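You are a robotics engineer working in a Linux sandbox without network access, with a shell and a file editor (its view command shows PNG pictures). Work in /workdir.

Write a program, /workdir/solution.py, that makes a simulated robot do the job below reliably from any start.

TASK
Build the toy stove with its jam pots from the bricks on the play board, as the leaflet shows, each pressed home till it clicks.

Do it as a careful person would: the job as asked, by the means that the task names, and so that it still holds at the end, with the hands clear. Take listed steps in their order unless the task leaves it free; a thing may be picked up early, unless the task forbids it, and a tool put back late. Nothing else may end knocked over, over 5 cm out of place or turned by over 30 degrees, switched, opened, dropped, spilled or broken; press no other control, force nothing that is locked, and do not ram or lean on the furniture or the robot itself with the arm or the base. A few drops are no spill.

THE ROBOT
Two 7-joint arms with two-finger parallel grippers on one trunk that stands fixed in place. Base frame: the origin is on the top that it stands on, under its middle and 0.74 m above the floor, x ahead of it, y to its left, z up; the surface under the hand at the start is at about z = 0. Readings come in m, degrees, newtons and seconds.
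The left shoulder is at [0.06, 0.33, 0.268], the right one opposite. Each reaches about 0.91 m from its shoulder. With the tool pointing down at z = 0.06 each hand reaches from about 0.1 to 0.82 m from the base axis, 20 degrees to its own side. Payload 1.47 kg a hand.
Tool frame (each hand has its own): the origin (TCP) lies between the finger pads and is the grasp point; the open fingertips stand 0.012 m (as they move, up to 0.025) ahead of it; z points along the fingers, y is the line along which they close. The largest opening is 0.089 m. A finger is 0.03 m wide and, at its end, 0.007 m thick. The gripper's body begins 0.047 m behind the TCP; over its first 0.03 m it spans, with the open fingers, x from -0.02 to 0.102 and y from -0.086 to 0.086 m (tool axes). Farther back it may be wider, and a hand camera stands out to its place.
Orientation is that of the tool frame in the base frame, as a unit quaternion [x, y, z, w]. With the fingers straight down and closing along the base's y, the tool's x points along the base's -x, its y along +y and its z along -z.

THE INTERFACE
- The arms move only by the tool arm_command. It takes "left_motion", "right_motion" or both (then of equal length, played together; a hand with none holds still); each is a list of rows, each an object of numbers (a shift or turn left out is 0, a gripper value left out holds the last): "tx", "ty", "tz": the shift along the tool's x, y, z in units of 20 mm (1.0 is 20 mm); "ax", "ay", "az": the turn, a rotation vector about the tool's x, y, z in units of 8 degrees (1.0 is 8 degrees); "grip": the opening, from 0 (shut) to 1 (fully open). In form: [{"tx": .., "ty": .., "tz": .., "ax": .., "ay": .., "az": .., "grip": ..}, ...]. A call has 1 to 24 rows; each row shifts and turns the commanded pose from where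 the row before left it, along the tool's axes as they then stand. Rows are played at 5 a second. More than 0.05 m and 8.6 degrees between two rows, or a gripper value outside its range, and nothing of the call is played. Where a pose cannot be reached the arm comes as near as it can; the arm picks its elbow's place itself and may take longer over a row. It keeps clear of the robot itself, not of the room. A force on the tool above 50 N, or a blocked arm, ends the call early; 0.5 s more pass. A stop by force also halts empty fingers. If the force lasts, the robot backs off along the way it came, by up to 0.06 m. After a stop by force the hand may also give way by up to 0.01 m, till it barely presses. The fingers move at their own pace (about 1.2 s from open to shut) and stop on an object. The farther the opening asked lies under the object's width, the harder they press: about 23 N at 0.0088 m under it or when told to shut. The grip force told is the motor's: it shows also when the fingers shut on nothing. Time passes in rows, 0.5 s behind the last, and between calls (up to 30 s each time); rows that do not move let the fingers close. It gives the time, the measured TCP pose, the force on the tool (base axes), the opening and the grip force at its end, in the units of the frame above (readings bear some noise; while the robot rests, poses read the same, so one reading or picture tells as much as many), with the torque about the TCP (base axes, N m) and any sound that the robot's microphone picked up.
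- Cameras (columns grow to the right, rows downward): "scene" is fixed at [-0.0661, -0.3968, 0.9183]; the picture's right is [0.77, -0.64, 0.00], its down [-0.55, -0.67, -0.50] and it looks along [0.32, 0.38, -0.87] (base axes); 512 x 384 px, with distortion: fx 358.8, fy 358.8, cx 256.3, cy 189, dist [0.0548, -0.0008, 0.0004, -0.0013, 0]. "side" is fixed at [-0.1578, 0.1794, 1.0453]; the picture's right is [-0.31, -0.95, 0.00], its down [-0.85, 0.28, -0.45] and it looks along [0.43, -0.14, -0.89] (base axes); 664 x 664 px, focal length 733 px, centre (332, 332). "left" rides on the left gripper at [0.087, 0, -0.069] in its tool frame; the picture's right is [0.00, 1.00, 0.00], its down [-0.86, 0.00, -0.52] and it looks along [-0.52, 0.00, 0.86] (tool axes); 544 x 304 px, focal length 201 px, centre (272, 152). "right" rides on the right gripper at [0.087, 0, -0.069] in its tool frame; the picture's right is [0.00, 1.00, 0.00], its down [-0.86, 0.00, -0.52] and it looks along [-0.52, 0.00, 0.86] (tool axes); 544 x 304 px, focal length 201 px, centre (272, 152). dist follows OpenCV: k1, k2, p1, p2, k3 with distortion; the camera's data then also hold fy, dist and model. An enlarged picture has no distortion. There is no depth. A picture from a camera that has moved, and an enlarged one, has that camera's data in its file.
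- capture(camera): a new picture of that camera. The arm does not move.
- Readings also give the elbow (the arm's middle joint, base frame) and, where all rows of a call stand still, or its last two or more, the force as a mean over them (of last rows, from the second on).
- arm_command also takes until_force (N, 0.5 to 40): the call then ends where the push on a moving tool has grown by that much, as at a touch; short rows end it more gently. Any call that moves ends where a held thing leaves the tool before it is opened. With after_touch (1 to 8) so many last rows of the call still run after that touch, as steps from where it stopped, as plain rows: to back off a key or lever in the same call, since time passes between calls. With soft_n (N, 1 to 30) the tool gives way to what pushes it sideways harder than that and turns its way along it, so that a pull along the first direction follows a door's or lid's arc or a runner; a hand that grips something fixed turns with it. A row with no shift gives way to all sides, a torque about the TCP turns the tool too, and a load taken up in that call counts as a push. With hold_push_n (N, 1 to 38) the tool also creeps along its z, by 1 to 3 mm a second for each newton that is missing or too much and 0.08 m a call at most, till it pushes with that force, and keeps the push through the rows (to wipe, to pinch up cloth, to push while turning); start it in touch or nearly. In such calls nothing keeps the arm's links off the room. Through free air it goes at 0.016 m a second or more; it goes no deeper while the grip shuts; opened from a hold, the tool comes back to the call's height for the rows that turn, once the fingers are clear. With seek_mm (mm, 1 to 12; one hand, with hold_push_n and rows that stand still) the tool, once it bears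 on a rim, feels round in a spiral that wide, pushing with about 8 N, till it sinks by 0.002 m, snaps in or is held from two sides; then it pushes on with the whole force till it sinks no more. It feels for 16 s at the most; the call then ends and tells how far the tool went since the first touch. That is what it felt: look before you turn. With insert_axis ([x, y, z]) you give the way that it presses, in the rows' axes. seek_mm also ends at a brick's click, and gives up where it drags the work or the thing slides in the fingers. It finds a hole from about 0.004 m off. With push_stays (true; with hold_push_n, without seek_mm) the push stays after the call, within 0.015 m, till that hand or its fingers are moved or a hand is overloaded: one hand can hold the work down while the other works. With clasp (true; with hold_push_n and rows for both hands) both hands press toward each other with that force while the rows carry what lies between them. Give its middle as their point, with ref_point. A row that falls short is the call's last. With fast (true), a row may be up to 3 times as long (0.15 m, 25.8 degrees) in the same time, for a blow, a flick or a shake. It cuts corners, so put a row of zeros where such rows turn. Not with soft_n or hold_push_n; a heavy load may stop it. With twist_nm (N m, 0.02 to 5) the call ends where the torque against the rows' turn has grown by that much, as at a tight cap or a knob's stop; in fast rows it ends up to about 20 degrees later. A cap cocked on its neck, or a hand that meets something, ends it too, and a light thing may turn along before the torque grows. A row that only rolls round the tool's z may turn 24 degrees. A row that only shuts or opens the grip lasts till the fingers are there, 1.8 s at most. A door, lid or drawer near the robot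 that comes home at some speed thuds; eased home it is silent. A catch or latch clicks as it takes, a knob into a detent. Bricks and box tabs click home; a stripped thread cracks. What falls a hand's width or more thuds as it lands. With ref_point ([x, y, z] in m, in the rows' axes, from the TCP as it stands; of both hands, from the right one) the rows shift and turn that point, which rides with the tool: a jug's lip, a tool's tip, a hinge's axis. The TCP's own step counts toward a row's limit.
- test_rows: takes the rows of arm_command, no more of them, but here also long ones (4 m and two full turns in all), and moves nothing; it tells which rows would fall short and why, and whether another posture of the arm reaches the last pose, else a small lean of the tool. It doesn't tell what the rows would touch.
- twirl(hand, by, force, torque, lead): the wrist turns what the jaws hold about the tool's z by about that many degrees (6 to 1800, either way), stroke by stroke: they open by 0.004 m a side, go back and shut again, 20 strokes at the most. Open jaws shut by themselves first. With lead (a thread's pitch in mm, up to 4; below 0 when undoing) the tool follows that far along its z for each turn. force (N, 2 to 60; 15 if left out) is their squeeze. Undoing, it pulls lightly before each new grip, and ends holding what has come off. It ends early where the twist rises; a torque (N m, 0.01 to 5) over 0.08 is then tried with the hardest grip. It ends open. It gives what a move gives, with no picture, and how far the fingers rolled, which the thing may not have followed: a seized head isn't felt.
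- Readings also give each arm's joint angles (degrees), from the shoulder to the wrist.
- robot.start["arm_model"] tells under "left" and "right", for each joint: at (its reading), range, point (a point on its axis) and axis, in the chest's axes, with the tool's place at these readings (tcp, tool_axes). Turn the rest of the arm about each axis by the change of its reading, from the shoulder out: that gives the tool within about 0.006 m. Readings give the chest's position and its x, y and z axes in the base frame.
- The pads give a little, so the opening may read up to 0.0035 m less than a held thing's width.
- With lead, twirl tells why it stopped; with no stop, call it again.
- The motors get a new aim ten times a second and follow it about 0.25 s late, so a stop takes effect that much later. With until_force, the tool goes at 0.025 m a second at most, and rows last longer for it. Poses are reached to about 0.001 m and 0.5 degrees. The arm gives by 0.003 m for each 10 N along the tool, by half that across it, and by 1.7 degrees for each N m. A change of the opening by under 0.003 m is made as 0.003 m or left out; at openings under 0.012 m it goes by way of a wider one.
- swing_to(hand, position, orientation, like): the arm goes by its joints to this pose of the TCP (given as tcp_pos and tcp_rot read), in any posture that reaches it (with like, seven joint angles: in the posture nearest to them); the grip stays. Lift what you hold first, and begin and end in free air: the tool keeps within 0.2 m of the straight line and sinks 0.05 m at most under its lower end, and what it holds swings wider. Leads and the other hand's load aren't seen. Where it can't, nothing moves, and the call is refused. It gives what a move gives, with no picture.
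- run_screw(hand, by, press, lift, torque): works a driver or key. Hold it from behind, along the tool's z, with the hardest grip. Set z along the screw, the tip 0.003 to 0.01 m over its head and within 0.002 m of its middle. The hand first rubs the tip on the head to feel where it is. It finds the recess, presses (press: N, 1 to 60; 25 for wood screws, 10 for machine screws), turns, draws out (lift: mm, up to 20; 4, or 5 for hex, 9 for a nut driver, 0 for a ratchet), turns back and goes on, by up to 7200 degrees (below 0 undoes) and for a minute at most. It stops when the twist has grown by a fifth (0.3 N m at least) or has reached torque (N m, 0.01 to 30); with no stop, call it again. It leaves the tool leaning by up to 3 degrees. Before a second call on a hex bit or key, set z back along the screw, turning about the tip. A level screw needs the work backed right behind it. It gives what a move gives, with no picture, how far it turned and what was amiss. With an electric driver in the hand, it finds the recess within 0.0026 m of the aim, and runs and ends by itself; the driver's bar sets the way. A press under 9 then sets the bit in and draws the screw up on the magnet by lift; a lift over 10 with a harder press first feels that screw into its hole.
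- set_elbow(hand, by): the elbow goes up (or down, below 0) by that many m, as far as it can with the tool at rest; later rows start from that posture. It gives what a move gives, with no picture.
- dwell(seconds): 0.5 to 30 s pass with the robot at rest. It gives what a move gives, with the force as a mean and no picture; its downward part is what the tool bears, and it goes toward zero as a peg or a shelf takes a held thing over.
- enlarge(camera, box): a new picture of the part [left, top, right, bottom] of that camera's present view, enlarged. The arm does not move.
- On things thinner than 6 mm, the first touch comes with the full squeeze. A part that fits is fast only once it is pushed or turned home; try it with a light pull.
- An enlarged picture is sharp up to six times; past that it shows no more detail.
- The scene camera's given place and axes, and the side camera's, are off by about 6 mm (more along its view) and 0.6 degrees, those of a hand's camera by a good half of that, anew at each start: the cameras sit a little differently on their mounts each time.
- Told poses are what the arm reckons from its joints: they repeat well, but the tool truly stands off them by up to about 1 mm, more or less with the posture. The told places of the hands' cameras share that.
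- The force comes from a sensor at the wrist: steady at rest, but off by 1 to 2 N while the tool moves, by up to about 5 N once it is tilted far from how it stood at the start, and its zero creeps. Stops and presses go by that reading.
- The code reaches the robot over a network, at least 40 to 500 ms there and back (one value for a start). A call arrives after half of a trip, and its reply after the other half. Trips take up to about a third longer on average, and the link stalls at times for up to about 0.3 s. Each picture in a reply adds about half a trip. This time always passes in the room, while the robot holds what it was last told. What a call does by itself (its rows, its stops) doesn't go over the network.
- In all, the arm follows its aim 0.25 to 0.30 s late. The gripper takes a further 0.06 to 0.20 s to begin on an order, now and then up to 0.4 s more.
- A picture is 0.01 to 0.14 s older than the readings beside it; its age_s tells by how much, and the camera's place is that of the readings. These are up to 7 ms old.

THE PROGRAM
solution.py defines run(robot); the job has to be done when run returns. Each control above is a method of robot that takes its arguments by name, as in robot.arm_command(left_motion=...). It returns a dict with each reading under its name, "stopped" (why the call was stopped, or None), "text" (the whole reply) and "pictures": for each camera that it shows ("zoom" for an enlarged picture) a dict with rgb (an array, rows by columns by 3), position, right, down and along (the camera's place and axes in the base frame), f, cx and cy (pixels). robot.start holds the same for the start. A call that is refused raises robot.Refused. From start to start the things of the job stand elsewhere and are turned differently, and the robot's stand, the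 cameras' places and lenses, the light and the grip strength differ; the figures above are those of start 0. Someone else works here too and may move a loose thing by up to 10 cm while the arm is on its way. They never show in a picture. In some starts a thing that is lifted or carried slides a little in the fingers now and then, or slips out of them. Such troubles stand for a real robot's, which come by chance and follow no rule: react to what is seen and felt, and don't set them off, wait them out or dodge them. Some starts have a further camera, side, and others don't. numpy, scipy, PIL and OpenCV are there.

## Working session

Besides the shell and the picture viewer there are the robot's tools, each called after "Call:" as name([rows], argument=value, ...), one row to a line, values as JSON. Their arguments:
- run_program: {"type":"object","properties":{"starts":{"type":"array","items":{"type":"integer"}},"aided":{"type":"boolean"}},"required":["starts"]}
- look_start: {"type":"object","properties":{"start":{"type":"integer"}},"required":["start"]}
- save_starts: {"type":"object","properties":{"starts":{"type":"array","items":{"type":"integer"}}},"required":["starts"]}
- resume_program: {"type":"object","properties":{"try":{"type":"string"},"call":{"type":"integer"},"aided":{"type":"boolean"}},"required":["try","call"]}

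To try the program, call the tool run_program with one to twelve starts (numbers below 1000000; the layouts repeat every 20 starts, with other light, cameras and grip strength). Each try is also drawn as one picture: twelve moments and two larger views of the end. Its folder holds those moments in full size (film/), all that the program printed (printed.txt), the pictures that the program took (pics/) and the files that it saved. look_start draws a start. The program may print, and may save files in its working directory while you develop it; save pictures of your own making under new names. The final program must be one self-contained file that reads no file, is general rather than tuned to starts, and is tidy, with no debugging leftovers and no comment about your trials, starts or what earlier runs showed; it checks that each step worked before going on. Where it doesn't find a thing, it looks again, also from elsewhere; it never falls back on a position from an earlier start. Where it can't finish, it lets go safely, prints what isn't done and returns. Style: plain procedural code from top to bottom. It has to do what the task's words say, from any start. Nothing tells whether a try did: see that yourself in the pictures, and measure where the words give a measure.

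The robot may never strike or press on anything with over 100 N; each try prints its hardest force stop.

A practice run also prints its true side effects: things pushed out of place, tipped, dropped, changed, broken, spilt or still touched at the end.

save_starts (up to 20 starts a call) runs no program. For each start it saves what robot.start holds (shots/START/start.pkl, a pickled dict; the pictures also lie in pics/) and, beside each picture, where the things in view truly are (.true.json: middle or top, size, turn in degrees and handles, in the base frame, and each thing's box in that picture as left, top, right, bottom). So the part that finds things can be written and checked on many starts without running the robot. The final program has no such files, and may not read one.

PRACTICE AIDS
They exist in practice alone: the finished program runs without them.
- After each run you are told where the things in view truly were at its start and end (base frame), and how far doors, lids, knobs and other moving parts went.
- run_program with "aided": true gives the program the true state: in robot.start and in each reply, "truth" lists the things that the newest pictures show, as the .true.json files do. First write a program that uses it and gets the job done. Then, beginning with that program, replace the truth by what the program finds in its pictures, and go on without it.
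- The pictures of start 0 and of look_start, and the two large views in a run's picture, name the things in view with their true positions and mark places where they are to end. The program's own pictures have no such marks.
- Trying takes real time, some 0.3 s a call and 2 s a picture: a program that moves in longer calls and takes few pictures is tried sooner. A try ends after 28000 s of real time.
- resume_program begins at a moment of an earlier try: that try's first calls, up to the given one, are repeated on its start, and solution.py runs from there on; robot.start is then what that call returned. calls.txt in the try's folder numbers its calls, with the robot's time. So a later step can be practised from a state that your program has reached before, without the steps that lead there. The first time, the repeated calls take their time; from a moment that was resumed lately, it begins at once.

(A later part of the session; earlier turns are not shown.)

```bash
cd /workdir && cat src/g_plan.py src/y_run.py
```

```text
# ---------------------------------------------------------------- choosing how to hold a brick
# A hold is a shape, its pose H in the tool's axes and its width between the fingers.

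GIVE = 0.003
MARGIN = 0.004
WIDEST = 0.075
TURN_COST = 30
SHOVE = 0.035
APPROACH = 0.06


def by_cost(options):
    """The (cost, option) pairs that are possible at all, the cheapest first."""
    return sorted((pair for pair in options if pair[0] < np.inf), key=lambda pair: pair[0])


def cheapest(options, surcharge):
    """The option of least cost, from (cost, option) pairs and a further cost that is slow to work out."""
    least, best = np.inf, None
    for cost, option in by_cost(options):
        if cost >= least:
            break
        cost += surcharge(option)
        if cost < least:
            least, best = cost, option
    return best and dict(best, cost=least)


def shortfall(gap, least, ample):
    """A cost that grows as a gap shrinks below what is ample."""
    return np.inf if gap < least else 3 * max((ample - gap) / (ample - least), 0) ** 2


def closing_frames(shape, up, step):
    """Axes, within the brick's, whose z is the side that lies up and whose y is a line to close along."""
    is_round = SHAPES[shape][3]
    if np.abs(up).argmax() == 2:
        frame, step = spin("x", 0 if up[2] > 0 else 180), step if is_round else 90
    else:
        frame, step = spin("z", heading(up) if is_round else 90 * round(heading(up) / 90)) @ spin("y", 90), 90
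    return [frame @ spin("z", yaw) for yaw in range(0, 360, step)]


def holds_on(shape, frames, pitches, offsets):
    """Holds that bite well enough, each with its cost. The tool is pitched about the closing line and offset
    across it, and the fingertips end a little above the brick's underside or above studs there."""
    for frame in frames:
        points = apply(inverse(frame), surface_points(shape))
        low, high = points.min(0), points.max(0)
        middle, width = (low + high) / 2, high[1] - low[1]
        faces = points[points[:, 1] < low[1] + 0.0002], points[points[:, 1] > high[1] - 0.0002]
        lifts = [lift + max(high[2] - low[2] - 0.032, 0) for lift in (0.0013, 0.0045, 0.008, 0.0105)]
        for pitch, offset, lift in product(pitches if width < WIDEST else (), offsets, lifts):
            height = low[2] + lift + FINGER_HALF * abs(np.sin(np.radians(pitch)))
            tips = pose((middle[0] + offset, middle[1], height)) @ spin("y", 180 + pitch)
            x, _, z = zip(*[apply(inverse(tips), face).T for face in faces])
            bite = min(np.minimum(-z[k], FINGER_HALF - np.abs(x[k])).max() for k in (0, 1))
            if bite > 0.003:
                H = inverse(frame @ tips @ pose((0, 0, -tip_reach(width - GIVE))))
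                cost = 0.02 / min(bite, 0.011) + abs(pitch) / 12 + 50 * abs(offset) + 0.002 / (lift + 0.003)
                yield cost, {"shape": shape, "H": H, "width": width}


def boxes_round(hold):
    return gripper_boxes(hold["width"] - GIVE, hold["width"] + 2 * MARGIN)


def seat_obstacles(job, step, skip=()):
    """Points that the gripper could meet at a step's seat, in the seat's axes."""
    seat = job["plate"] @ seat_of(step)
    points = apply(inverse(seat), obstacle_points(job, seat[:3, 3], skip))
    under = (np.abs(points[:, :2]) < half_size(step[1])[:2]).all(1) & (points[:, 2] < STUD_H + 0.0005)
    return points[(points[:, 2] > 0.0005) & ~under]


def seat_holds(job, step, skip):
    """The better holds with which a step's brick can be pressed home, each with its cost, the best first."""
    shape, points, holds = step[1], seat_obstacles(job, step, skip), []
    if (np.abs(points - (0, 0, SHAPES[shape][2] / 2)) < half_size(shape) - 0.001).all(1).any():
        return []
    for frame, pitch in product(closing_frames(shape, (0, 0, 1), 15), (0, -10, 10)):
        holds += by_cost((cost + shortfall(gap_to_points(inverse(hold["H"]), boxes_round(hold), points), 0.0018, 0.004), hold)
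                         for cost, hold in holds_on(shape, [frame], [pitch], np.arange(-3, 4) * 0.0025))[:3 if pitch else 6]
    seat, eye = job["plate"] @ seat_of(step), job["mount"]["left"][:3, 3]
    holds = by_cost((cost + 2.5 * share_hidden(job, shape, seat, apply(seat @ inverse(hold["H"]), eye)), hold)
                    for cost, hold in holds)
    return [(cost, hold) for cost, hold in holds if cost < holds[0][0] + 3]


def effort(job, hand, tool, spare=0):
    """What it costs this hand to work at a pose, with the other one parked. Poses that failed are shunned."""
    failures = [inverse(tried) @ tool for by, tried in job["tried"] if by == hand and norm((tried - tool)[:3, 3]) < 0.03]
    if any(norm(turn_of(change)) < 0.3 for change in failures):
        return np.inf
    tips, wrist, camera = apply(tool, [(0, 0, 0), (0, 0, -WRIST), (0.1, 0, -0.1)])[:, :2]
    parked, shoulder = job["parking"][other_hand(hand)][:2, 3], job["shoulder"][other_hand(hand)]
    cost = shortfall(min(norm(tips - parked), norm(wrist - parked)), 0.2, 0.3)
    cost += shortfall(min(norm(wrist - shoulder), norm(camera - shoulder) + 0.03), 0.165, 0.25)
    return cost + strain(job, hand, tool, spare) + 2 * len(failures) + 0.1 * (hand != job["busy"])


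def crowding(job, tool, hold, obstacles):
    """What it costs to open or shut the fingers round a brick at a pose."""
    boxes = boxes_round(hold)
    if gap_to_floor(job, tool, boxes) < 0.0006 or lowest_of(tool, boxes[1:]) < BOARD + 0.004:
        return np.inf
    cost = shortfall(min(gap_to_tall_things(job, T, boxes) for T in (tool, tool @ pose((0, 0, -APPROACH)))), 0.003, 0.025)
    return cost if cost == np.inf else cost + shortfall(gap_to_points(tool, boxes, obstacles), 0.0015, 0.008)


def best_pick(job, options):
    obstacles = {}

    def surcharge(plan):
        brick = plan["brick"]
        if id(brick) not in obstacles:
            obstacles[id(brick)] = obstacle_points(job, brick["T"][:3, 3], [brick])
        cost = crowding(job, plan["tool"], plan["hold"], obstacles[id(brick)])
        if cost < np.inf and norm(brick["T"][:2, 3] - job["plate"][:2, 3]) < 0.12:
            eye = (plan["tool"] @ pose((0, 0, -APPROACH)) @ job["mount"][plan["hand"]])[:3, 3]
            cost += 12 * max(share_hidden(job, brick["shape"], brick["T"], eye) - 0.1, 0)
        return cost

    return cheapest(options, surcharge)


def direct_plan(job, step, bricks, holds):
    """The best way to take one of these bricks so that the same hand can press it home; None if there is none."""
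    options, seat = [], job["plate"] @ seat_of(step)
    for (cost, hold), hand in product(holds, HANDS):
        placing = inverse(hold["H"])
        cost += effort(job, hand, seat @ placing, SPARE)
        for brick, turn in product(bricks if cost < np.inf else (), range(0, 360, symmetry(step[1]))):
            if tilt_of(brick["T"]) < 30:
                tool = brick["T"] @ spin("z", turn) @ placing
                plan = {"hand": hand, "brick": brick, "tool": tool, "placing": placing, "seating cost": cost,
                        "hold": dict(hold, H=inverse(tool) @ brick["T"])}
                options.append((cost + effort(job, hand, tool), plan))
    return best_pick(job, options)


def turns_needed(shape, up):
    """How many quarter turns, each with a new grip, set a brick upright that lies with this side up."""
    if abs(up[2]) > 0.7:
        return 0 if up[2] > 0 else 2
    return 1 if 2 * np.abs(np.cross(up, (0, 0, 1))) @ half_size(shape) < WIDEST else 2


def ways_to_rest(hold, fall=0.0045):
    """The tool's poses, each with its cost, that stand a held brick on a floor at the origin, or let it fall a little."""
    shape, H = hold["shape"], hold["H"]
    across = np.cross(H[1, :3], (0, 0, 1))
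    sides = [across / (norm(across) + 1e-9)] if SHAPES[shape][3] else list(np.eye(3)[:2])
    for side, sign in product(sides + [np.array([0, 0, 1])], (1, -1)):
        up = sign * H[:3, :3] @ side
        if up[2] < -0.48 and abs(up[1]) < 0.3:
            tool = downward((0, 0, 0), 0)
            axis = np.cross(tool[:3, :3] @ up, (0, 0, 1))
            tool = pose(turn=axis * np.arccos(min(-up[2], 1)) / (norm(axis) + 1e-12)) @ tool
            middle = middle_of(shape, tool @ H)
            tool = pose((-middle[0], -middle[1], -apply(tool @ H, surface_points(shape))[:, 2].min())) @ tool
            boxes = boxes_round(hold)
            drop = max(0.001 - lowest_of(tool, boxes[:1]), 0.0105 - lowest_of(tool, boxes[1:]), 0)
            if drop < fall:
                yield TURN_COST * turns_needed(shape, sign * side) + 600 * drop, pose((0, 0, drop)) @ tool


def side_up(brick):
    """The direction, in a brick's axes, that lies nearest to the vertical."""
    up = brick["T"][2, :3]
    if np.abs(up).argmax() == 2:
        return 0, 0, np.sign(up[2])
    step = 5 if SHAPES[brick["shape"]][3] else 90
    return tuple(np.round(spin("z", step * round(heading(up) / step))[:3, 0], 3))


@lru_cache
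def relay_holds(shape, up):
    """The holds on a brick that lies with this side up. Their cost includes that of the turns still needed after."""
    reach, pitches = max(half_size(shape).max(), 0.016), (0, -12, 12, -24, 24, -35, 35, -45, 45, -55, 55)
    holds = holds_on(shape, closing_frames(shape, up, 30), pitches, np.linspace(-reach, reach, 9))
    if turns_needed(shape, up) == 0:
        return by_cost(holds)
    return by_cost((cost + min([np.inf] + [rest for rest, _ in ways_to_rest(hold)]), hold) for cost, hold in holds)


def relay_plan(job, bricks, must_turn=False):
    """The best way to take one of these bricks only to set it down, upright or nearer to that, in the open."""
    options = []
    for brick, hand in product(bricks, HANDS):
        limit = TURN_COST * turns_needed(brick["shape"], side_up(brick)) if must_turn else np.inf
        for cost, hold in relay_holds(brick["shape"], side_up(brick)):
            if cost < limit:
                tool = brick["T"] @ inverse(hold["H"])
                options.append((cost + effort(job, hand, tool),
                                {"hand": hand, "brick": brick, "tool": tool, "placing": None, "hold": dict(hold)}))
    return best_pick(job, options)


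def free_spots(job, shape):
    """Places on even, bare ground with room for a brick and the fingers, the nearest to the model first."""
    taken = footprints(job) | (job["room"] < 0.05) | (job["slant of bare"] > 1.5)
    taken |= cv2.morphologyEx(np.uint8(job["floor"] > 0), cv2.MORPH_GRADIENT, disc(1)) > 0
    clear = ndimage.distance_transform_edt(~taken) * CELL > norm(half_size(shape)[:2]) + 0.02
    for _, tried in job["tried"]:
        clear &= norm(CELLS - tried[:2, 3]) > 0.05
    spots = CELLS[::8, ::8][clear[::8, ::8]]
    return spots[np.argsort(norm(spots - job["plate"][:2, 3] - (0.1, 0)))][:60]


def resting_plan(job, hand, hold, step, holds):
    """Where to set a held brick down: upright if may be, and so that it can be taken again for its next turn
    or, with one of these holds, for the step."""
    options = []
    ways = list(ways_to_rest(hold)) or ways_to_rest(hold, 0.015)
    for (cost, tool), spot, yaw in product(ways, free_spots(job, hold["shape"]), range(0, 360, 30)):
        tool = pose((*spot, cell_value(job["floor"], spot))) @ spin("z", yaw) @ tool
        cost += effort(job, hand, tool, SPARE) + 4 * norm(spot - job["plate"][:2, 3] - (0.1, 0))
        options.append((cost, {"tool": tool}))

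    def surcharge(option):
        tool = option["tool"]
        brick = {"shape": hold["shape"], "T": tool @ hold["H"]}
        cost = crowding(job, tool, hold, obstacle_points(job, tool[:3, 3]))
        if cost == np.inf or not holds:
            return cost
        onward = direct_plan(job, step, [brick], holds[:8]) if tilt_of(brick["T"]) < 30 else relay_plan(job, [brick], True)
        return cost + (10 if onward is None else 0)

    return cheapest(by_cost(options)[:150], surcharge)


def shove_plan(job, brick):
    """The best way to shove a brick that can't be taken to a freer place with the shut fingertips."""
    own, boxes, options = apply(brick["T"], surface_points(brick["shape"])), gripper_boxes(0, 0), []
    middle, obstacles = own.mean(0), obstacle_points(job, brick["T"][:3, 3], [brick])
    solids = [(T, half - 0.002, False) for T, half, _ in (body_solid(*part) for part in all_parts(job, [brick]))]
    heights = np.linspace(own[:, 2].min() + 0.002, own[:, 2].max() - 0.004, 4) - middle[2]
    tools = [(abs(pitch) / 15 + 80 * (abs(aside) + height),
              downward((0, aside, height), yaw) @ spin("y", pitch) @ pose((0, 0, -tip_reach(0))))
             for yaw, pitch, aside, height in product(range(0, 360, 30), (0, -15, 15), np.arange(-2, 3) * 0.008, heights)]
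    for way in range(0, 360, 30):
        axes = pose(middle, turn_of(job["plate"])) @ spin("z", way)
        ahead = SHOVE * axes[:3, 0]
        if not any(in_solids(own + share * ahead, solids).any() for share in (0.3, 0.6, 1)):
            free = min(norm(obstacles - middle - ahead).min(initial=0.05), cell_value(job["room"], middle + ahead))
            options += [(cost - 80 * free, {"tool": axes @ tool, "ahead": ahead}) for cost, tool in tools]

    def blocked(tool):
        return gap_to_floor(job, tool, boxes) < 0.001 or gap_to_points(tool, boxes, obstacles[::2]) < 0.002

    def surcharge(plan):
        tool, ahead = plan["tool"], plan["ahead"]
        if gap_to_points(above(tool, 0.002), boxes[:1], own) > 0 or blocked(tool):
            return np.inf
        while gap_to_points(tool, boxes, own) < 0.003:
            tool = pose(-0.1 * ahead) @ tool
        plan["way"] = way = [above(tool, 0.04), tool, pose(ahead) @ tool]
        if any(blocked(tool) for tool in subdivide(way, 0.008)[::-1]):
            return np.inf
        cost, plan["hand"] = min((max(effort(job, hand, tool) for tool in way), hand) for hand in HANDS)
        return cost + shortfall(min(gap_to_tall_things(job, tool, boxes) for tool in way), 0.003, 0.02)

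    return cheapest(options, surcharge)


# ---------------------------------------------------------------- the job


def new_job(robot):
    start = robot.start
    job = {"robot": robot, "read": start, "model": [("base plate", np.eye(4))], "loose": [], "tones": {}, "held": {},
           "plate": spin("z", -90), "centre": np.array([0.28, 0.0]), "board": np.zeros(CELLS.shape[:2], bool),
           "slant of seen": np.full(CELLS.shape[:2], np.inf), "slant of bare": np.full(CELLS.shape[:2], np.inf),
           "shoulder height": start["chest position"][2], "shoulder": {}, "roll sense": {}, "mount": {}, "lens": {}, "correction": {}, "parking": {},
           "cleared": np.zeros(CELLS.shape[:2], bool), "clicks": 0, "given up": 0, "busy": None, "tried": [], "last seen": None}
    for hand in HANDS:
        arm, view = start["arm_model"][hand], make_view(start["pictures"][hand])
        job["shoulder"][hand] = np.add(arm["point"][0], start["chest position"])[:2]
        job["roll sense"][hand] = -np.sign(np.dot(arm["axis"][6], arm["tool_axes"][2]))
        job["mount"][hand] = inverse(tool_pose(job, hand)) @ view["T"]
        job["lens"][hand] = {key: view[key] for key in ("f", "centre", "size")}
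        job["correction"][hand] = np.eye(4)
    update_room(job)
    return job


def stand_aside(job, hand):
    side = HANDS[hand]
    goal = parking_pose(job, hand, side * (PARKED + max(side * job["centre"][1], 0)))
    return arrived(job, hand, goal) or sweep(job, hand, goal)


def look_behind(job, hand):
    """A thing that stands at this side hides the ground on its near side from the lookouts: look from there, too."""
    side, lens = HANDS[hand], pose((-job["mount"][hand][0, 3], 0, 0))
    options = []
    for x, yaw in product((0, 0.02, 0.04), range(0, 106, 15)):
        tool = downward((*job["centre"] + (x - 0.085, 0.42 * side), LOOKOUT), side * yaw) @ lens
        options.append((strain(job, hand, tool, 0.005) + 100 * x + abs(yaw - 90) / 60, tool))
    if cell_value(job["room"], job["centre"] + (0, 0.5 * side)) < 0.03:
        if any(sweep(job, hand, tool) for _, tool in by_cost(options)[:3]):
            glance(job, hand)


def get_ready(job):
    """With each hand in turn: find the base plate, calibrate the camera on it, and look over that side."""
    for hand, side in HANDS.items():
        for shift, yaw in ((0.03, 90), (-0.08, 0), (0.15, 90), (0.03, 0), (-0.2, 90)):
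            stand_aside(job, other_hand(hand))
            place = np.array([0.29, job["centre"][1] + side * shift, LOOKOUT])
            sweep(job, hand, downward(pushed_out(job, hand, place), side * yaw), OPENING)
            if spot_plate(job, hand):
                job["centre"] = job["plate"][:2, 3]
                stand_aside(job, other_hand(hand))
                if calibrate(job, hand):
                    break
        else:
            return False
        for distance in (0.03, 0.25, 0.5):
            place = np.array([0.31, job["centre"][1] + side * distance, LOOKOUT])
            if sweep(job, hand, downward(pushed_out(job, hand, place), side * 90)):
                glance(job, hand)
        look_behind(job, hand)
        job["busy"] = hand
    for hand, side in HANDS.items():
        job["parking"][hand] = in_the_open(job, hand, parking_pose(job, hand, job["centre"][1] + side * PARKED))
    return True


def bricks_for(job, step):
    return [brick for brick in job["loose"] if kind_of(brick) == step[:2]]


def in_the_way(job, step, bricks):
    """The other loose bricks that lie close to these or to the step's seat."""
    places = [brick["T"][:2, 3] for brick in bricks] + [(job["plate"] @ seat_of(step))[:2, 3]]
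    return [brick for brick in job["loose"] if kind_of(brick) != step[:2] and norm(places - brick["T"][:2, 3]).min() < 0.08]


def choose_plan(job, step, holds, bearable):
    """Take a brick straight to its seat; failing that, or if that costs more than is bearable, move it to a better
    place; failing that move what hinders it."""
    bricks = bricks_for(job, step)
    plan = direct_plan(job, step, bricks, holds)
    if holds and (plan is None or plan["cost"] > bearable):
        relay = relay_plan(job, bricks)
        if plan is None or (relay and relay["cost"] + plan["seating cost"] - 2 < plan["cost"]):
            plan = relay
    return plan or relay_plan(job, in_the_way(job, step, bricks))


def find_bricks(job, step):
    """Look for the bricks that have got lost. If the step's own stays missing, doubt what is known: first about the
    bricks of its shape, then about all."""
    if len(missing(job)) > job["given up"]:
        job["cleared"][:] = False
        hunt(job, lambda: len(missing(job)) <= job["given up"])
    for doubted in ([step[1]], SHAPES):
        if not bricks_for(job, step):
            job["cleared"][:] = False
            job["loose"] = [brick for brick in job["loose"] if brick["shape"] not in doubted and brick["merit"] > SURE]
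            if hunt(job, lambda: bricks_for(job, step)):
                hunt(job, lambda: len(missing(job)) <= job["given up"])
    job["given up"] = len(missing(job))
    return bricks_for(job, step)


def build_step(job, step):
    job["tried"], bearable = [], 7.5
    for _ in range(20):
        if not find_bricks(job, step):
            return False
        holds = seat_holds(job, step, bricks_for(job, step))
        plan = choose_plan(job, step, holds, bearable)
        if plan is None:
            log(job, "no plan")  #D
            job["tried"], seat = [], job["plate"] @ seat_of(step)
            shove(job, min(bricks_for(job, step) if holds else job["loose"], key=lambda brick: norm((brick["T"] - seat)[:3, 3])))
            continue
        hand = plan["hand"]
        log(job, "plan", hand, "direct" if plan["placing"] is not None else "RELAY", plan["brick"]["colour"], "cost %.2f" % plan["cost"], "tool", fmt(plan["tool"]), "H", fmt(plan["hold"]["H"]))  #D
        if not pick_up(job, plan):
            off = inverse(job["plate"] @ seat_of(step)) @ plan["brick"]["T"]
            if norm(off[:3, 3]) < 0.006 and tilt_of(off) < 8 and press_home(job, hand, step):
                return True
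            continue
        bearable += 3
        if plan["placing"] is not None and fit_on(job, hand, step, plan["placing"]):
            return True
        if hand in job["held"]:
            put_down(job, hand, step, holds)
        if hand in job["held"]:
            log(job, "LOST")  #D
            job["last seen"] = tool_pose(job, hand)[:3, 3]
            del job["held"][hand]
            move(job, hand, [raised(job, tool_pose(job, hand), 0.15)])
    return False


def build(job):
    if not get_ready(job):
        print("The base plate was not found.")
        return
    hunt(job, lambda: not missing(job))
    job["given up"] = len(missing(job))
    log(job, "MISSING", missing(job), len(job["loose"]))  #D
    pickle.dump({k: v for k, v in job.items() if k != "robot"}, open("job.pkl", "wb"))  #D
    for step in STEPS:
        log(job, "STEP", len(job["model"]), step)  #D
        pickle.dump({k: v for k, v in job.items() if k != "robot"}, open("job%02d.pkl" % len(job["model"]), "wb"))  #D
        if not build_step(job, step):
            return
        job["model"].append((step[1], seat_of(step)))
        make_fast(job)


def run(robot):
    job = new_job(robot)
    try:
        build(job)
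    except robot.Refused as refusal:
        print("The robot refused a call:", refusal)
    for hand in list(job["held"]):
        put_down(job, hand, STEPS[len(job["model"]) - 1], ())
    for hand in HANDS:
        park(job, hand)
    for colour, shape in kinds_left(job):
        print("Not built in:", colour, shape)
```

```bash
cd /workdir && cat src/h_hand.py
```

```text
# ---------------------------------------------------------------- taking bricks and pressing them home

ON_TOP = 0.0036
HOVER = 0.008


def holding(job, hand, hold):
    return -0.006 < width_of(job, hand) - hold["width"] < 0.003


def feel_to(job, hand, poses):
    """Move gently; false if the tool meets something on the way."""
    return move(job, hand, poses, 0.0045, until_force=6)


def back_out(job, hand, distance=0.05):
    move(job, hand, [tool_pose(job, hand) @ pose((0, 0, -distance))])


def pick_up(job, plan):
    """Go over a brick, look at it once more, take it and lift it."""
    hand, brick, hold = plan["hand"], plan["brick"], plan["hold"]
    take_turn(job, hand)
    hover = plan["tool"] @ pose((0, 0, -APPROACH))
    if not travel(job, hand, hover, hold["width"] + 2 * MARGIN, beyond=[plan["tool"]]):
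        job["tried"].append((hand, plan["tool"]))
        return False
    seen = look_again(job, hand, brick)
    if seen is None or kind_of(seen) != kind_of(brick):
        job["tried"].append((hand, plan["tool"]))
        return False
    change = inverse(brick["T"]) @ seen["T"]
    log(job, "  again", fmt(change))  #D
    if brick["shape"] == "small round brick":
        change = change @ spin("z", -heading(change[:3, 0]))
    if norm(change[:3, 3]) > 0.004 or norm(turn_of(change)) > np.radians(8):
        return False
    T = brick["T"] @ change
    tool = T @ inverse(hold["H"])
    move(job, hand, [tool @ pose((0, 0, -0.04))])
    feel_to(job, hand, [tool])
    if norm(tool_pose(job, hand)[:3, 3] - tool[:3, 3]) < 0.002:
        hold["H"] = inverse(tool_pose(job, hand)) @ T
        set_width(job, hand, 0)
        if holding(job, hand, hold):
            job["held"][hand] = dict(hold, colour=seen["colour"], light=seen["light"])
            if not over_plate(job, T[:2, 3]) or comes_away(job, hand):
                forget(job, seen)
                move(job, hand, [raised(job, tool_pose(job, hand), tool[2, 3] + 0.03)])
                return True
            del job["held"][hand]
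        set_width(job, hand, min(max(width_of(job, hand), hold["width"]) + 2 * MARGIN, OPENING))
    move(job, hand, [tool @ pose((0, 0, -APPROACH))])
    still = look_again(job, hand, seen)
    if still and norm(still["T"][:3, 3] - T[:3, 3]) < 0.003:
        job["tried"].append((hand, tool))
    return False


def measure_hold(job, hand, view=None):
    """Find how the brick sits between the fingers, where it may have slid or turned."""
    hold, tool = job["held"][hand], tool_pose(job, hand)
    shape, parts = hold["shape"], alone(hold["shape"])
    view = view or look(job, hand, middle_of(shape, tool @ hold["H"]), 0.03 + 2 * half_size(shape).max())
    pads = pose((0, 0, tip_reach(hold["width"]) - 0.005))

    def fit(guesses, reach):
        T = search(view, parts, [tool @ H for H in guesses], reach, view["fingers"])[0][1]
        return refine([view], parts, T, view["fingers"], (T, (0.002, 0.002, 0.002, 0.05, 0.05, 0.1)))

    T, quality = fit([hold["H"]], 0.002)
    if quality < 0.6 or norm((inverse(tool) @ T)[:3, 3] - hold["H"][:3, 3]) > 0.0015:
        yaws = (-12, 0, 12) if shape.startswith("round") else (0,)
        slid = [pose((0, 0, down)) @ pads @ spin("y", pitch) @ inverse(pads) @ hold["H"] @ spin("z", yaw)
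                for down in (-0.004, 0, 0.004, 0.008) for pitch in range(-30, 31, 6) for yaw in yaws]
        T, quality = max((T, quality), fit(slid, 0.012), key=lambda result: result[1])
    log(job, "  hold", fmt(inverse(hold["H"]) @ inverse(tool) @ T), "q %.2f" % quality, "H", fmt(inverse(tool) @ T))  #D
    if quality > 0.45:
        hold["H"] = inverse(tool) @ T
    return quality > 0.45


def seating_pose(seat, hold, placing):
    """The tool's pose, turned about as planned, that has the held brick on its seat."""
    turn = heading((placing @ hold["H"])[:3, 0])
    if symmetry(hold["shape"]) >= 90:
        turn -= wrap(turn, symmetry(hold["shape"]))
    return seat @ spin("z", turn) @ inverse(hold["H"])


def away_from_neighbours(job, step):
    """The direction, in the seat's axes, that leads off the bricks which stand close beside it."""
    points, half = seat_obstacles(job, step), half_size(step[1])[:2]
    points = points[(points[:, 2] > STUD_H + 0.001) & (np.abs(points[:, :2]) < half + 0.002).all(1), :2]
    way = -(np.sign(points) * (np.abs(points) > half)).sum(0)
    way = np.sign(way) * (np.abs(way) > 0.5 * np.abs(way).max())
    return np.array([*way, 0])


def outward(job, hand, distance):
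    """A level shift away from the hand's shoulder: the way in which the arm bends when it pushes down."""
    offset = wrist_offset(job, hand, tool_pose(job, hand))
    return pose((*(offset * distance / norm(offset)), 0))


def bear_down(job, hand, force, **options):
    command(job, hand, [{}] * 5, hold_push_n=force, insert_axis=[float(v) for v in -tool_pose(job, hand)[2, :3]], **options)


def push_down(job, hand, home, forces, studs=0):
    """Go down till the tool touches, then push with one force after another till a brick has clicked, giving way
    sideways, and ease off again. home is the tool's height with the brick home. A held brick that stays on top of
    its studs, of which there are so many, feels round for them."""
    def height():
        return tool_pose(job, hand)[2, 3] - home

    clicks, load = job["clicks"], 0
    touched = not move(job, hand, [above(tool_pose(job, hand), -height() - 0.0025)], 0.0013, until_force=4)
    for force in forces:
        if touched and (job["clicks"] <= clicks or load < 16) and height() > -0.0025:
            load = force
            bear_down(job, hand, load, soft_n=1.5)
            stuck = 0 if studs == 1 else 0.0033 if load < 3 * studs else 0.0027
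            if studs and job["clicks"] <= clicks and stuck < height() < 0.006:
                studs = 0
                bear_down(job, hand, load, seek_mm=3)
            if height() > ON_TOP:
                break
    while load > 9:
        load = max(load - 9, 9)
        bear_down(job, hand, load, soft_n=1.5)
    if load:
        move(job, hand, [above(outward(job, hand, 0.0022) @ tool_pose(job, hand), 0.0026)])


def comes_away(job, hand):
    """Lift the held brick off the model. If the model isn't seen to stay behind, go back down."""
    tool = tool_pose(job, hand)
    move(job, hand, [above(tool, 0.012)])
    view = look(job, hand, job["plate"][:3, 3] + (0, 0, 0.02), 0.16)
    plate = fit_plate(job, view, job["plate"], 0.008, heights=(0, 0.006, 0.012), blockers=held_solids(job, hand))
    if plate is not None and plate[2, 3] < BOARD + 0.0025:
        return True
    feel_to(job, hand, [tool])
    return False


def still_suits(job, step, hold, placing):
    """Whether a brick can be pressed home as it now sits between the fingers."""
    tool, boxes = seating_pose(np.eye(4), hold, placing), boxes_round(hold)
    clear = gap_to_points(tool, boxes, seat_obstacles(job, step)) > 0.0008 and lowest_of(tool, boxes) > -0.002
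    return clear and tool[2, 2] < -0.9


def reach_seat(job, hand, step, placing):
    """Carry the brick to a place over its seat, from where the model is seen as it stands now."""
    hold = job["held"][hand]
    height = max(model_top(job) + 0.02 - BOARD - seat_of(step)[2, 3], 0.035)
    for _ in range(3):
        goal = seating_pose(job["plate"] @ seat_of(step), hold, placing)
        if strain(job, hand, goal) == np.inf or not travel(job, hand, above(goal, height), load=hold, beyond=[goal]):
            job["tried"].append((hand, goal))
            return False
        if not (holding(job, hand, hold) and measure_hold(job, hand) and find_plate(job, hand)):
            return False
        goal = seating_pose(job["plate"] @ seat_of(step), hold, placing)
        if norm((above(goal, height) - tool_pose(job, hand))[:3, 3]) < 0.02:
            return still_suits(job, step, hold, placing)
    return False


def aim_at_seat(job, hand, step, placing, trusting):
    """Lower the held brick to just over its studs and see both in one view: gives the seat's pose, or None.
    If trusting, the last sight of the model will do where this view shows too little of it."""
    hold, seat = job["held"][hand], seat_of(step)
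    goal = seating_pose(job["plate"] @ seat @ pose(0.002 * away_from_neighbours(job, step) + (0, 0, HOVER)), hold, placing)
    move(job, hand, [above(goal, max(tool_pose(job, hand)[2, 3] - goal[2, 3] - 0.004, 0))])
    if not feel_to(job, hand, [goal]) or not holding(job, hand, hold):
        return None
    view = look(job, hand, (job["plate"] @ seat)[:3, 3], 0.11)
    measure_hold(job, hand, view)
    plate = fit_plate(job, view, job["plate"], 0.005, blockers=held_solids(job, hand))
    if plate is None:
        return job["plate"] @ seat if trusting else None
    return plate @ seat


def has_clicked(job):
    """Whether the brick that is now being built in has clicked, and nothing has come loose."""
    return job["clicks"] >= len(job["model"])


def on_its_studs(job, hand, step):
    """Whether the held brick is seen to have gone onto its studs, where they are now. The fingers hide too much of
    the smallest brick to tell."""
    view = look(job, hand, (job["plate"] @ seat_of(step))[:3, 3], 0.11)
    measure_hold(job, hand, view)
    plate = fit_plate(job, view, job["plate"], 0.006, blockers=held_solids(job, hand))
    if plate is not None:
        job["plate"] = level_pose(plate, BOARD)
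    off = inverse(job["plate"] @ seat_of(step)) @ tool_pose(job, hand) @ job["held"][hand]["H"]
    log(job, "  sits", fmt(off))  #D
    return off[2, 3] < ON_TOP and norm(off[:2, 3]) < 0.004 and tilt_of(off) < 8 and SHAPES[step[1]][0] > 1


def press_on(job, hand, step, placing, seat):
    """Press the held brick onto its studs. True once it is on them, whether or not it has clicked."""
    hold = job["held"][hand]
    goal = outward(job, hand, -0.00025) @ seating_pose(seat, hold, placing)
    log(job, "  hover", fmt(inverse(seat) @ tool_pose(job, hand) @ hold["H"]))  #D
    if norm((goal - tool_pose(job, hand))[:2, 3]) > 0.005 or tool_pose(job, hand)[2, 3] < goal[2, 3] + 0.004:
        return False
    over, away = above(goal, 0.0054), seat[:3, :3] @ away_from_neighbours(job, step)
    move(job, hand, [over])
    for _ in range(2):
        if norm((goal - tool_pose(job, hand))[:2, 3]) > 0.00055:
            move(job, hand, [pose(0.0016 * away) @ over if away.any() else above(over, 0.0016)])
            move(job, hand, [over])
    log(job, "  before", fmt(inverse(goal @ hold["H"]) @ tool_pose(job, hand) @ hold["H"]))  #D
    push_down(job, hand, goal[2, 3], (13, 18, 22, 26), len(stud_places(step[1])))
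    log(job, "  after", has_clicked(job), fmt(inverse(goal @ hold["H"]) @ tool_pose(job, hand) @ hold["H"]))  #D
    return has_clicked(job) or (holding(job, hand, hold) and (on_its_studs(job, hand, step) or not comes_away(job, hand)))


def let_go(job, hand):
    hold = job["held"].pop(hand)
    set_width(job, hand, hold["width"] + 2 * MARGIN)
    return hold


def viewpoints(job, hand, shape, T):
    """Poses over a brick at the model from which the hand's camera sees it, the best first."""
    place, options = pushed_out(job, hand, np.array([*T[:2, 3], model_top(job) + 0.06])), []
    for yaw in range(0, 360, 30):
        tool = downward(place, yaw)
        options.append((effort(job, hand, tool) + 10 * share_hidden(job, shape, T, (tool @ job["mount"][hand])[:3, 3]), tool))
    return [tool for _, tool in by_cost(options)]


def stands_proud(job, hand, step):
    """By how much a step's brick stands above its seat; None if it isn't there."""
    shape, seat = step[1], seat_of(step)
    view = look(job, hand, middle_of(shape, job["plate"] @ seat), 0.12)
    plate = fit_plate(job, view, job["plate"], 0.006, blockers=solids_of(shape, job["plate"] @ seat))
    if plate is None:
        return None
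    job["plate"] = level_pose(plate, BOARD)
    blockers = view["fingers"] + [body_solid(part, plate @ P) for part, P in job["model"]]
    T = search(view, alone(shape), [above(plate @ seat, lift) for lift in (0, 0.002)], 0.001, blockers)[0][1]
    T, quality = refine([view], alone(shape), T, blockers, (plate @ seat, (0.00005, 0.00005, 0.004, 0.03, 0.03, 0.01)))
    log(job, "  proud", fmt(inverse(plate @ seat) @ T), "q %.2f" % quality)  #D
    foot = half_size(shape) * [(1, 1, 0), (1, -1, 0), (-1, 1, 0), (-1, -1, 0)]
    if quality < 0.5 or share_hidden(job, shape, job["plate"] @ seat, view["T"][:3, 3]) > 0.5:
        return None
    return apply(inverse(plate @ seat) @ T, foot)[:, 2].max()


def pressing_pose(job, hand, step):
    """Where the shut fingertips bear on the middle of a step's brick, as nearly as its neighbours let them."""
    seat, obstacles, options = job["plate"] @ seat_of(step), seat_obstacles(job, step), []
    top = SHAPES[step[1]][2] + STUD_H
    obstacles = obstacles[(np.abs(obstacles) > (*half_size(step[1])[:2] + PLAY, top + PLAY)).any(1)]
    for yaw, offset in product(range(0, 360, 15), (0, -0.004, 0.004, -0.008, 0.008)):
        tool = downward((0, 0, top + tip_reach(0)), yaw) @ pose((offset, 0, 0))
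        turn = norm(turn_of(inverse(tool_pose(job, hand)) @ seat @ tool))
        options.append((effort(job, hand, seat @ tool) + turn + 200 * abs(offset), {"tool": tool}))
    best = cheapest(options, lambda option: shortfall(
        gap_to_points(above(option["tool"], -0.001), gripper_boxes(0, 0), obstacles), 0.001, 0.004))
    return best and seat @ best["tool"]


def press_with_tips(job, hand, step):
    """Press a brick that sits on its studs with the shut fingertips."""
    tool = pressing_pose(job, hand, step)
    if tool is not None and travel(job, hand, above(tool, 0.03), 0.04):
        set_width(job, hand, 0)
        if feel_to(job, hand, [above(tool, 0.006)]):
            push_down(job, hand, tool[2, 3], (16, 22, 27, 32, 38))
        move(job, hand, [above(tool, 0.04)])
        set_width(job, hand, 0.05)


def inspect(job, hand, step):
    """By how much a step's brick stands above its seat, seen from here or from a better place; None if it isn't there."""
    proud = stands_proud(job, hand, step)
    for tool in viewpoints(job, hand, step[1], job["plate"] @ seat_of(step))[:3]:
        if proud is None and travel(job, hand, tool, 0.07) and find_plate(job, hand):
            proud = stands_proud(job, hand, step)
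    return proud


def press_home(job, hand, step):
    """See that the brick on a step's seat is home, and press it till it is. If it isn't, it counts as loose."""
    proud = inspect(job, hand, step)
    for _ in range(3):
        if proud is not None and (proud > 0.0012 or not has_clicked(job)):
            press_with_tips(job, hand, step)
            proud = inspect(job, hand, step)
    if has_clicked(job) if proud is None else proud < 0.0012:
        return True
    look_again(job, hand, {"colour": step[0], "shape": step[1], "T": above(job["plate"] @ seat_of(step), proud or STUD_H)})
    return False


def make_fast(job):
    """If a brick of the model was heard to come loose, press on one after another till it clicks again."""
    built, hand = STEPS[:len(job["model"]) - 1], job["busy"]
    for step in reversed(built):
        if job["clicks"] < len(built) and pressing_pose(job, hand, step) is not None and find_plate(job, hand):
            log(job, "MAKE FAST", step)  #D
            press_with_tips(job, hand, step)
    job["clicks"] = len(built)


def fit_on(job, hand, step, placing):
    """Build the held brick in."""
    for attempt in range(4):
        if not reach_seat(job, hand, step, placing):
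            break
        seat = aim_at_seat(job, hand, step, placing, attempt > 0)
        if seat is not None and press_on(job, hand, step, placing, seat):
            let_go(job, hand)
            move(job, hand, [above(tool_pose(job, hand), 0.05)])
            return press_home(job, hand, step)
    return False


def set_down(job, hand, tool):
    """Go toward this pose till the held brick touches, let go of it and see how it lies."""
    feel_to(job, hand, [tool])
    T = tool_pose(job, hand) @ job["held"][hand]["H"]
    hold = let_go(job, hand)
    back_out(job, hand, 0.06)
    look_again(job, hand, dict(hold, T=T))


def put_down(job, hand, step, holds):
    """Set the held brick down on a free spot: on one that suits the step, or else where the hand parks."""
    hold = job["held"][hand]
    move(job, hand, [raised(job, tool_pose(job, hand), 0.13)])
    for _ in range(6):
        if not holding(job, hand, hold):
            return
        measure_hold(job, hand)
        plan = resting_plan(job, hand, hold, step, holds if step[:2] == kind_of(hold) else ())
        if plan is None:
            break
        job["tried"].append((hand, plan["tool"]))
        if travel(job, hand, above(plan["tool"], 0.025), load=hold, beyond=[plan["tool"]]) and holding(job, hand, hold):
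            job["tried"].pop()
            before = hold["H"]
            measure_hold(job, hand)
            return set_down(job, hand, plan["tool"] @ before @ inverse(hold["H"]))
        if tool_pose(job, hand)[2, 3] < 0.12:
            back_out(job, hand, 0.04)
    travel(job, hand, job["parking"][hand], load=hold)
    set_down(job, hand, above(tool_pose(job, hand), -tool_pose(job, hand)[2, 3]))


def shove(job, brick):
    """Shove a brick that can't be taken, if that can be done. Either way it is then looked for anew."""
    plan = shove_plan(job, brick)
    log(job, "SHOVE", kind_of(brick), plan and (plan["hand"], np.round(plan["ahead"], 3), fmt(plan["way"][1]), plan["cost"]))  #D
    if plan is not None:
        hand, way = plan["hand"], plan["way"]
        take_turn(job, hand)
        if travel(job, hand, way[0], 0.03, beyond=way[1:]):
            set_width(job, hand, 0)
            feel_to(job, hand, way[1:])
            move(job, hand, [above(tool_pose(job, hand), 0.06)])
            set_width(job, hand, OPENING)
    job["last seen"] = brick["T"][:3, 3]
    forget(job, brick)
```

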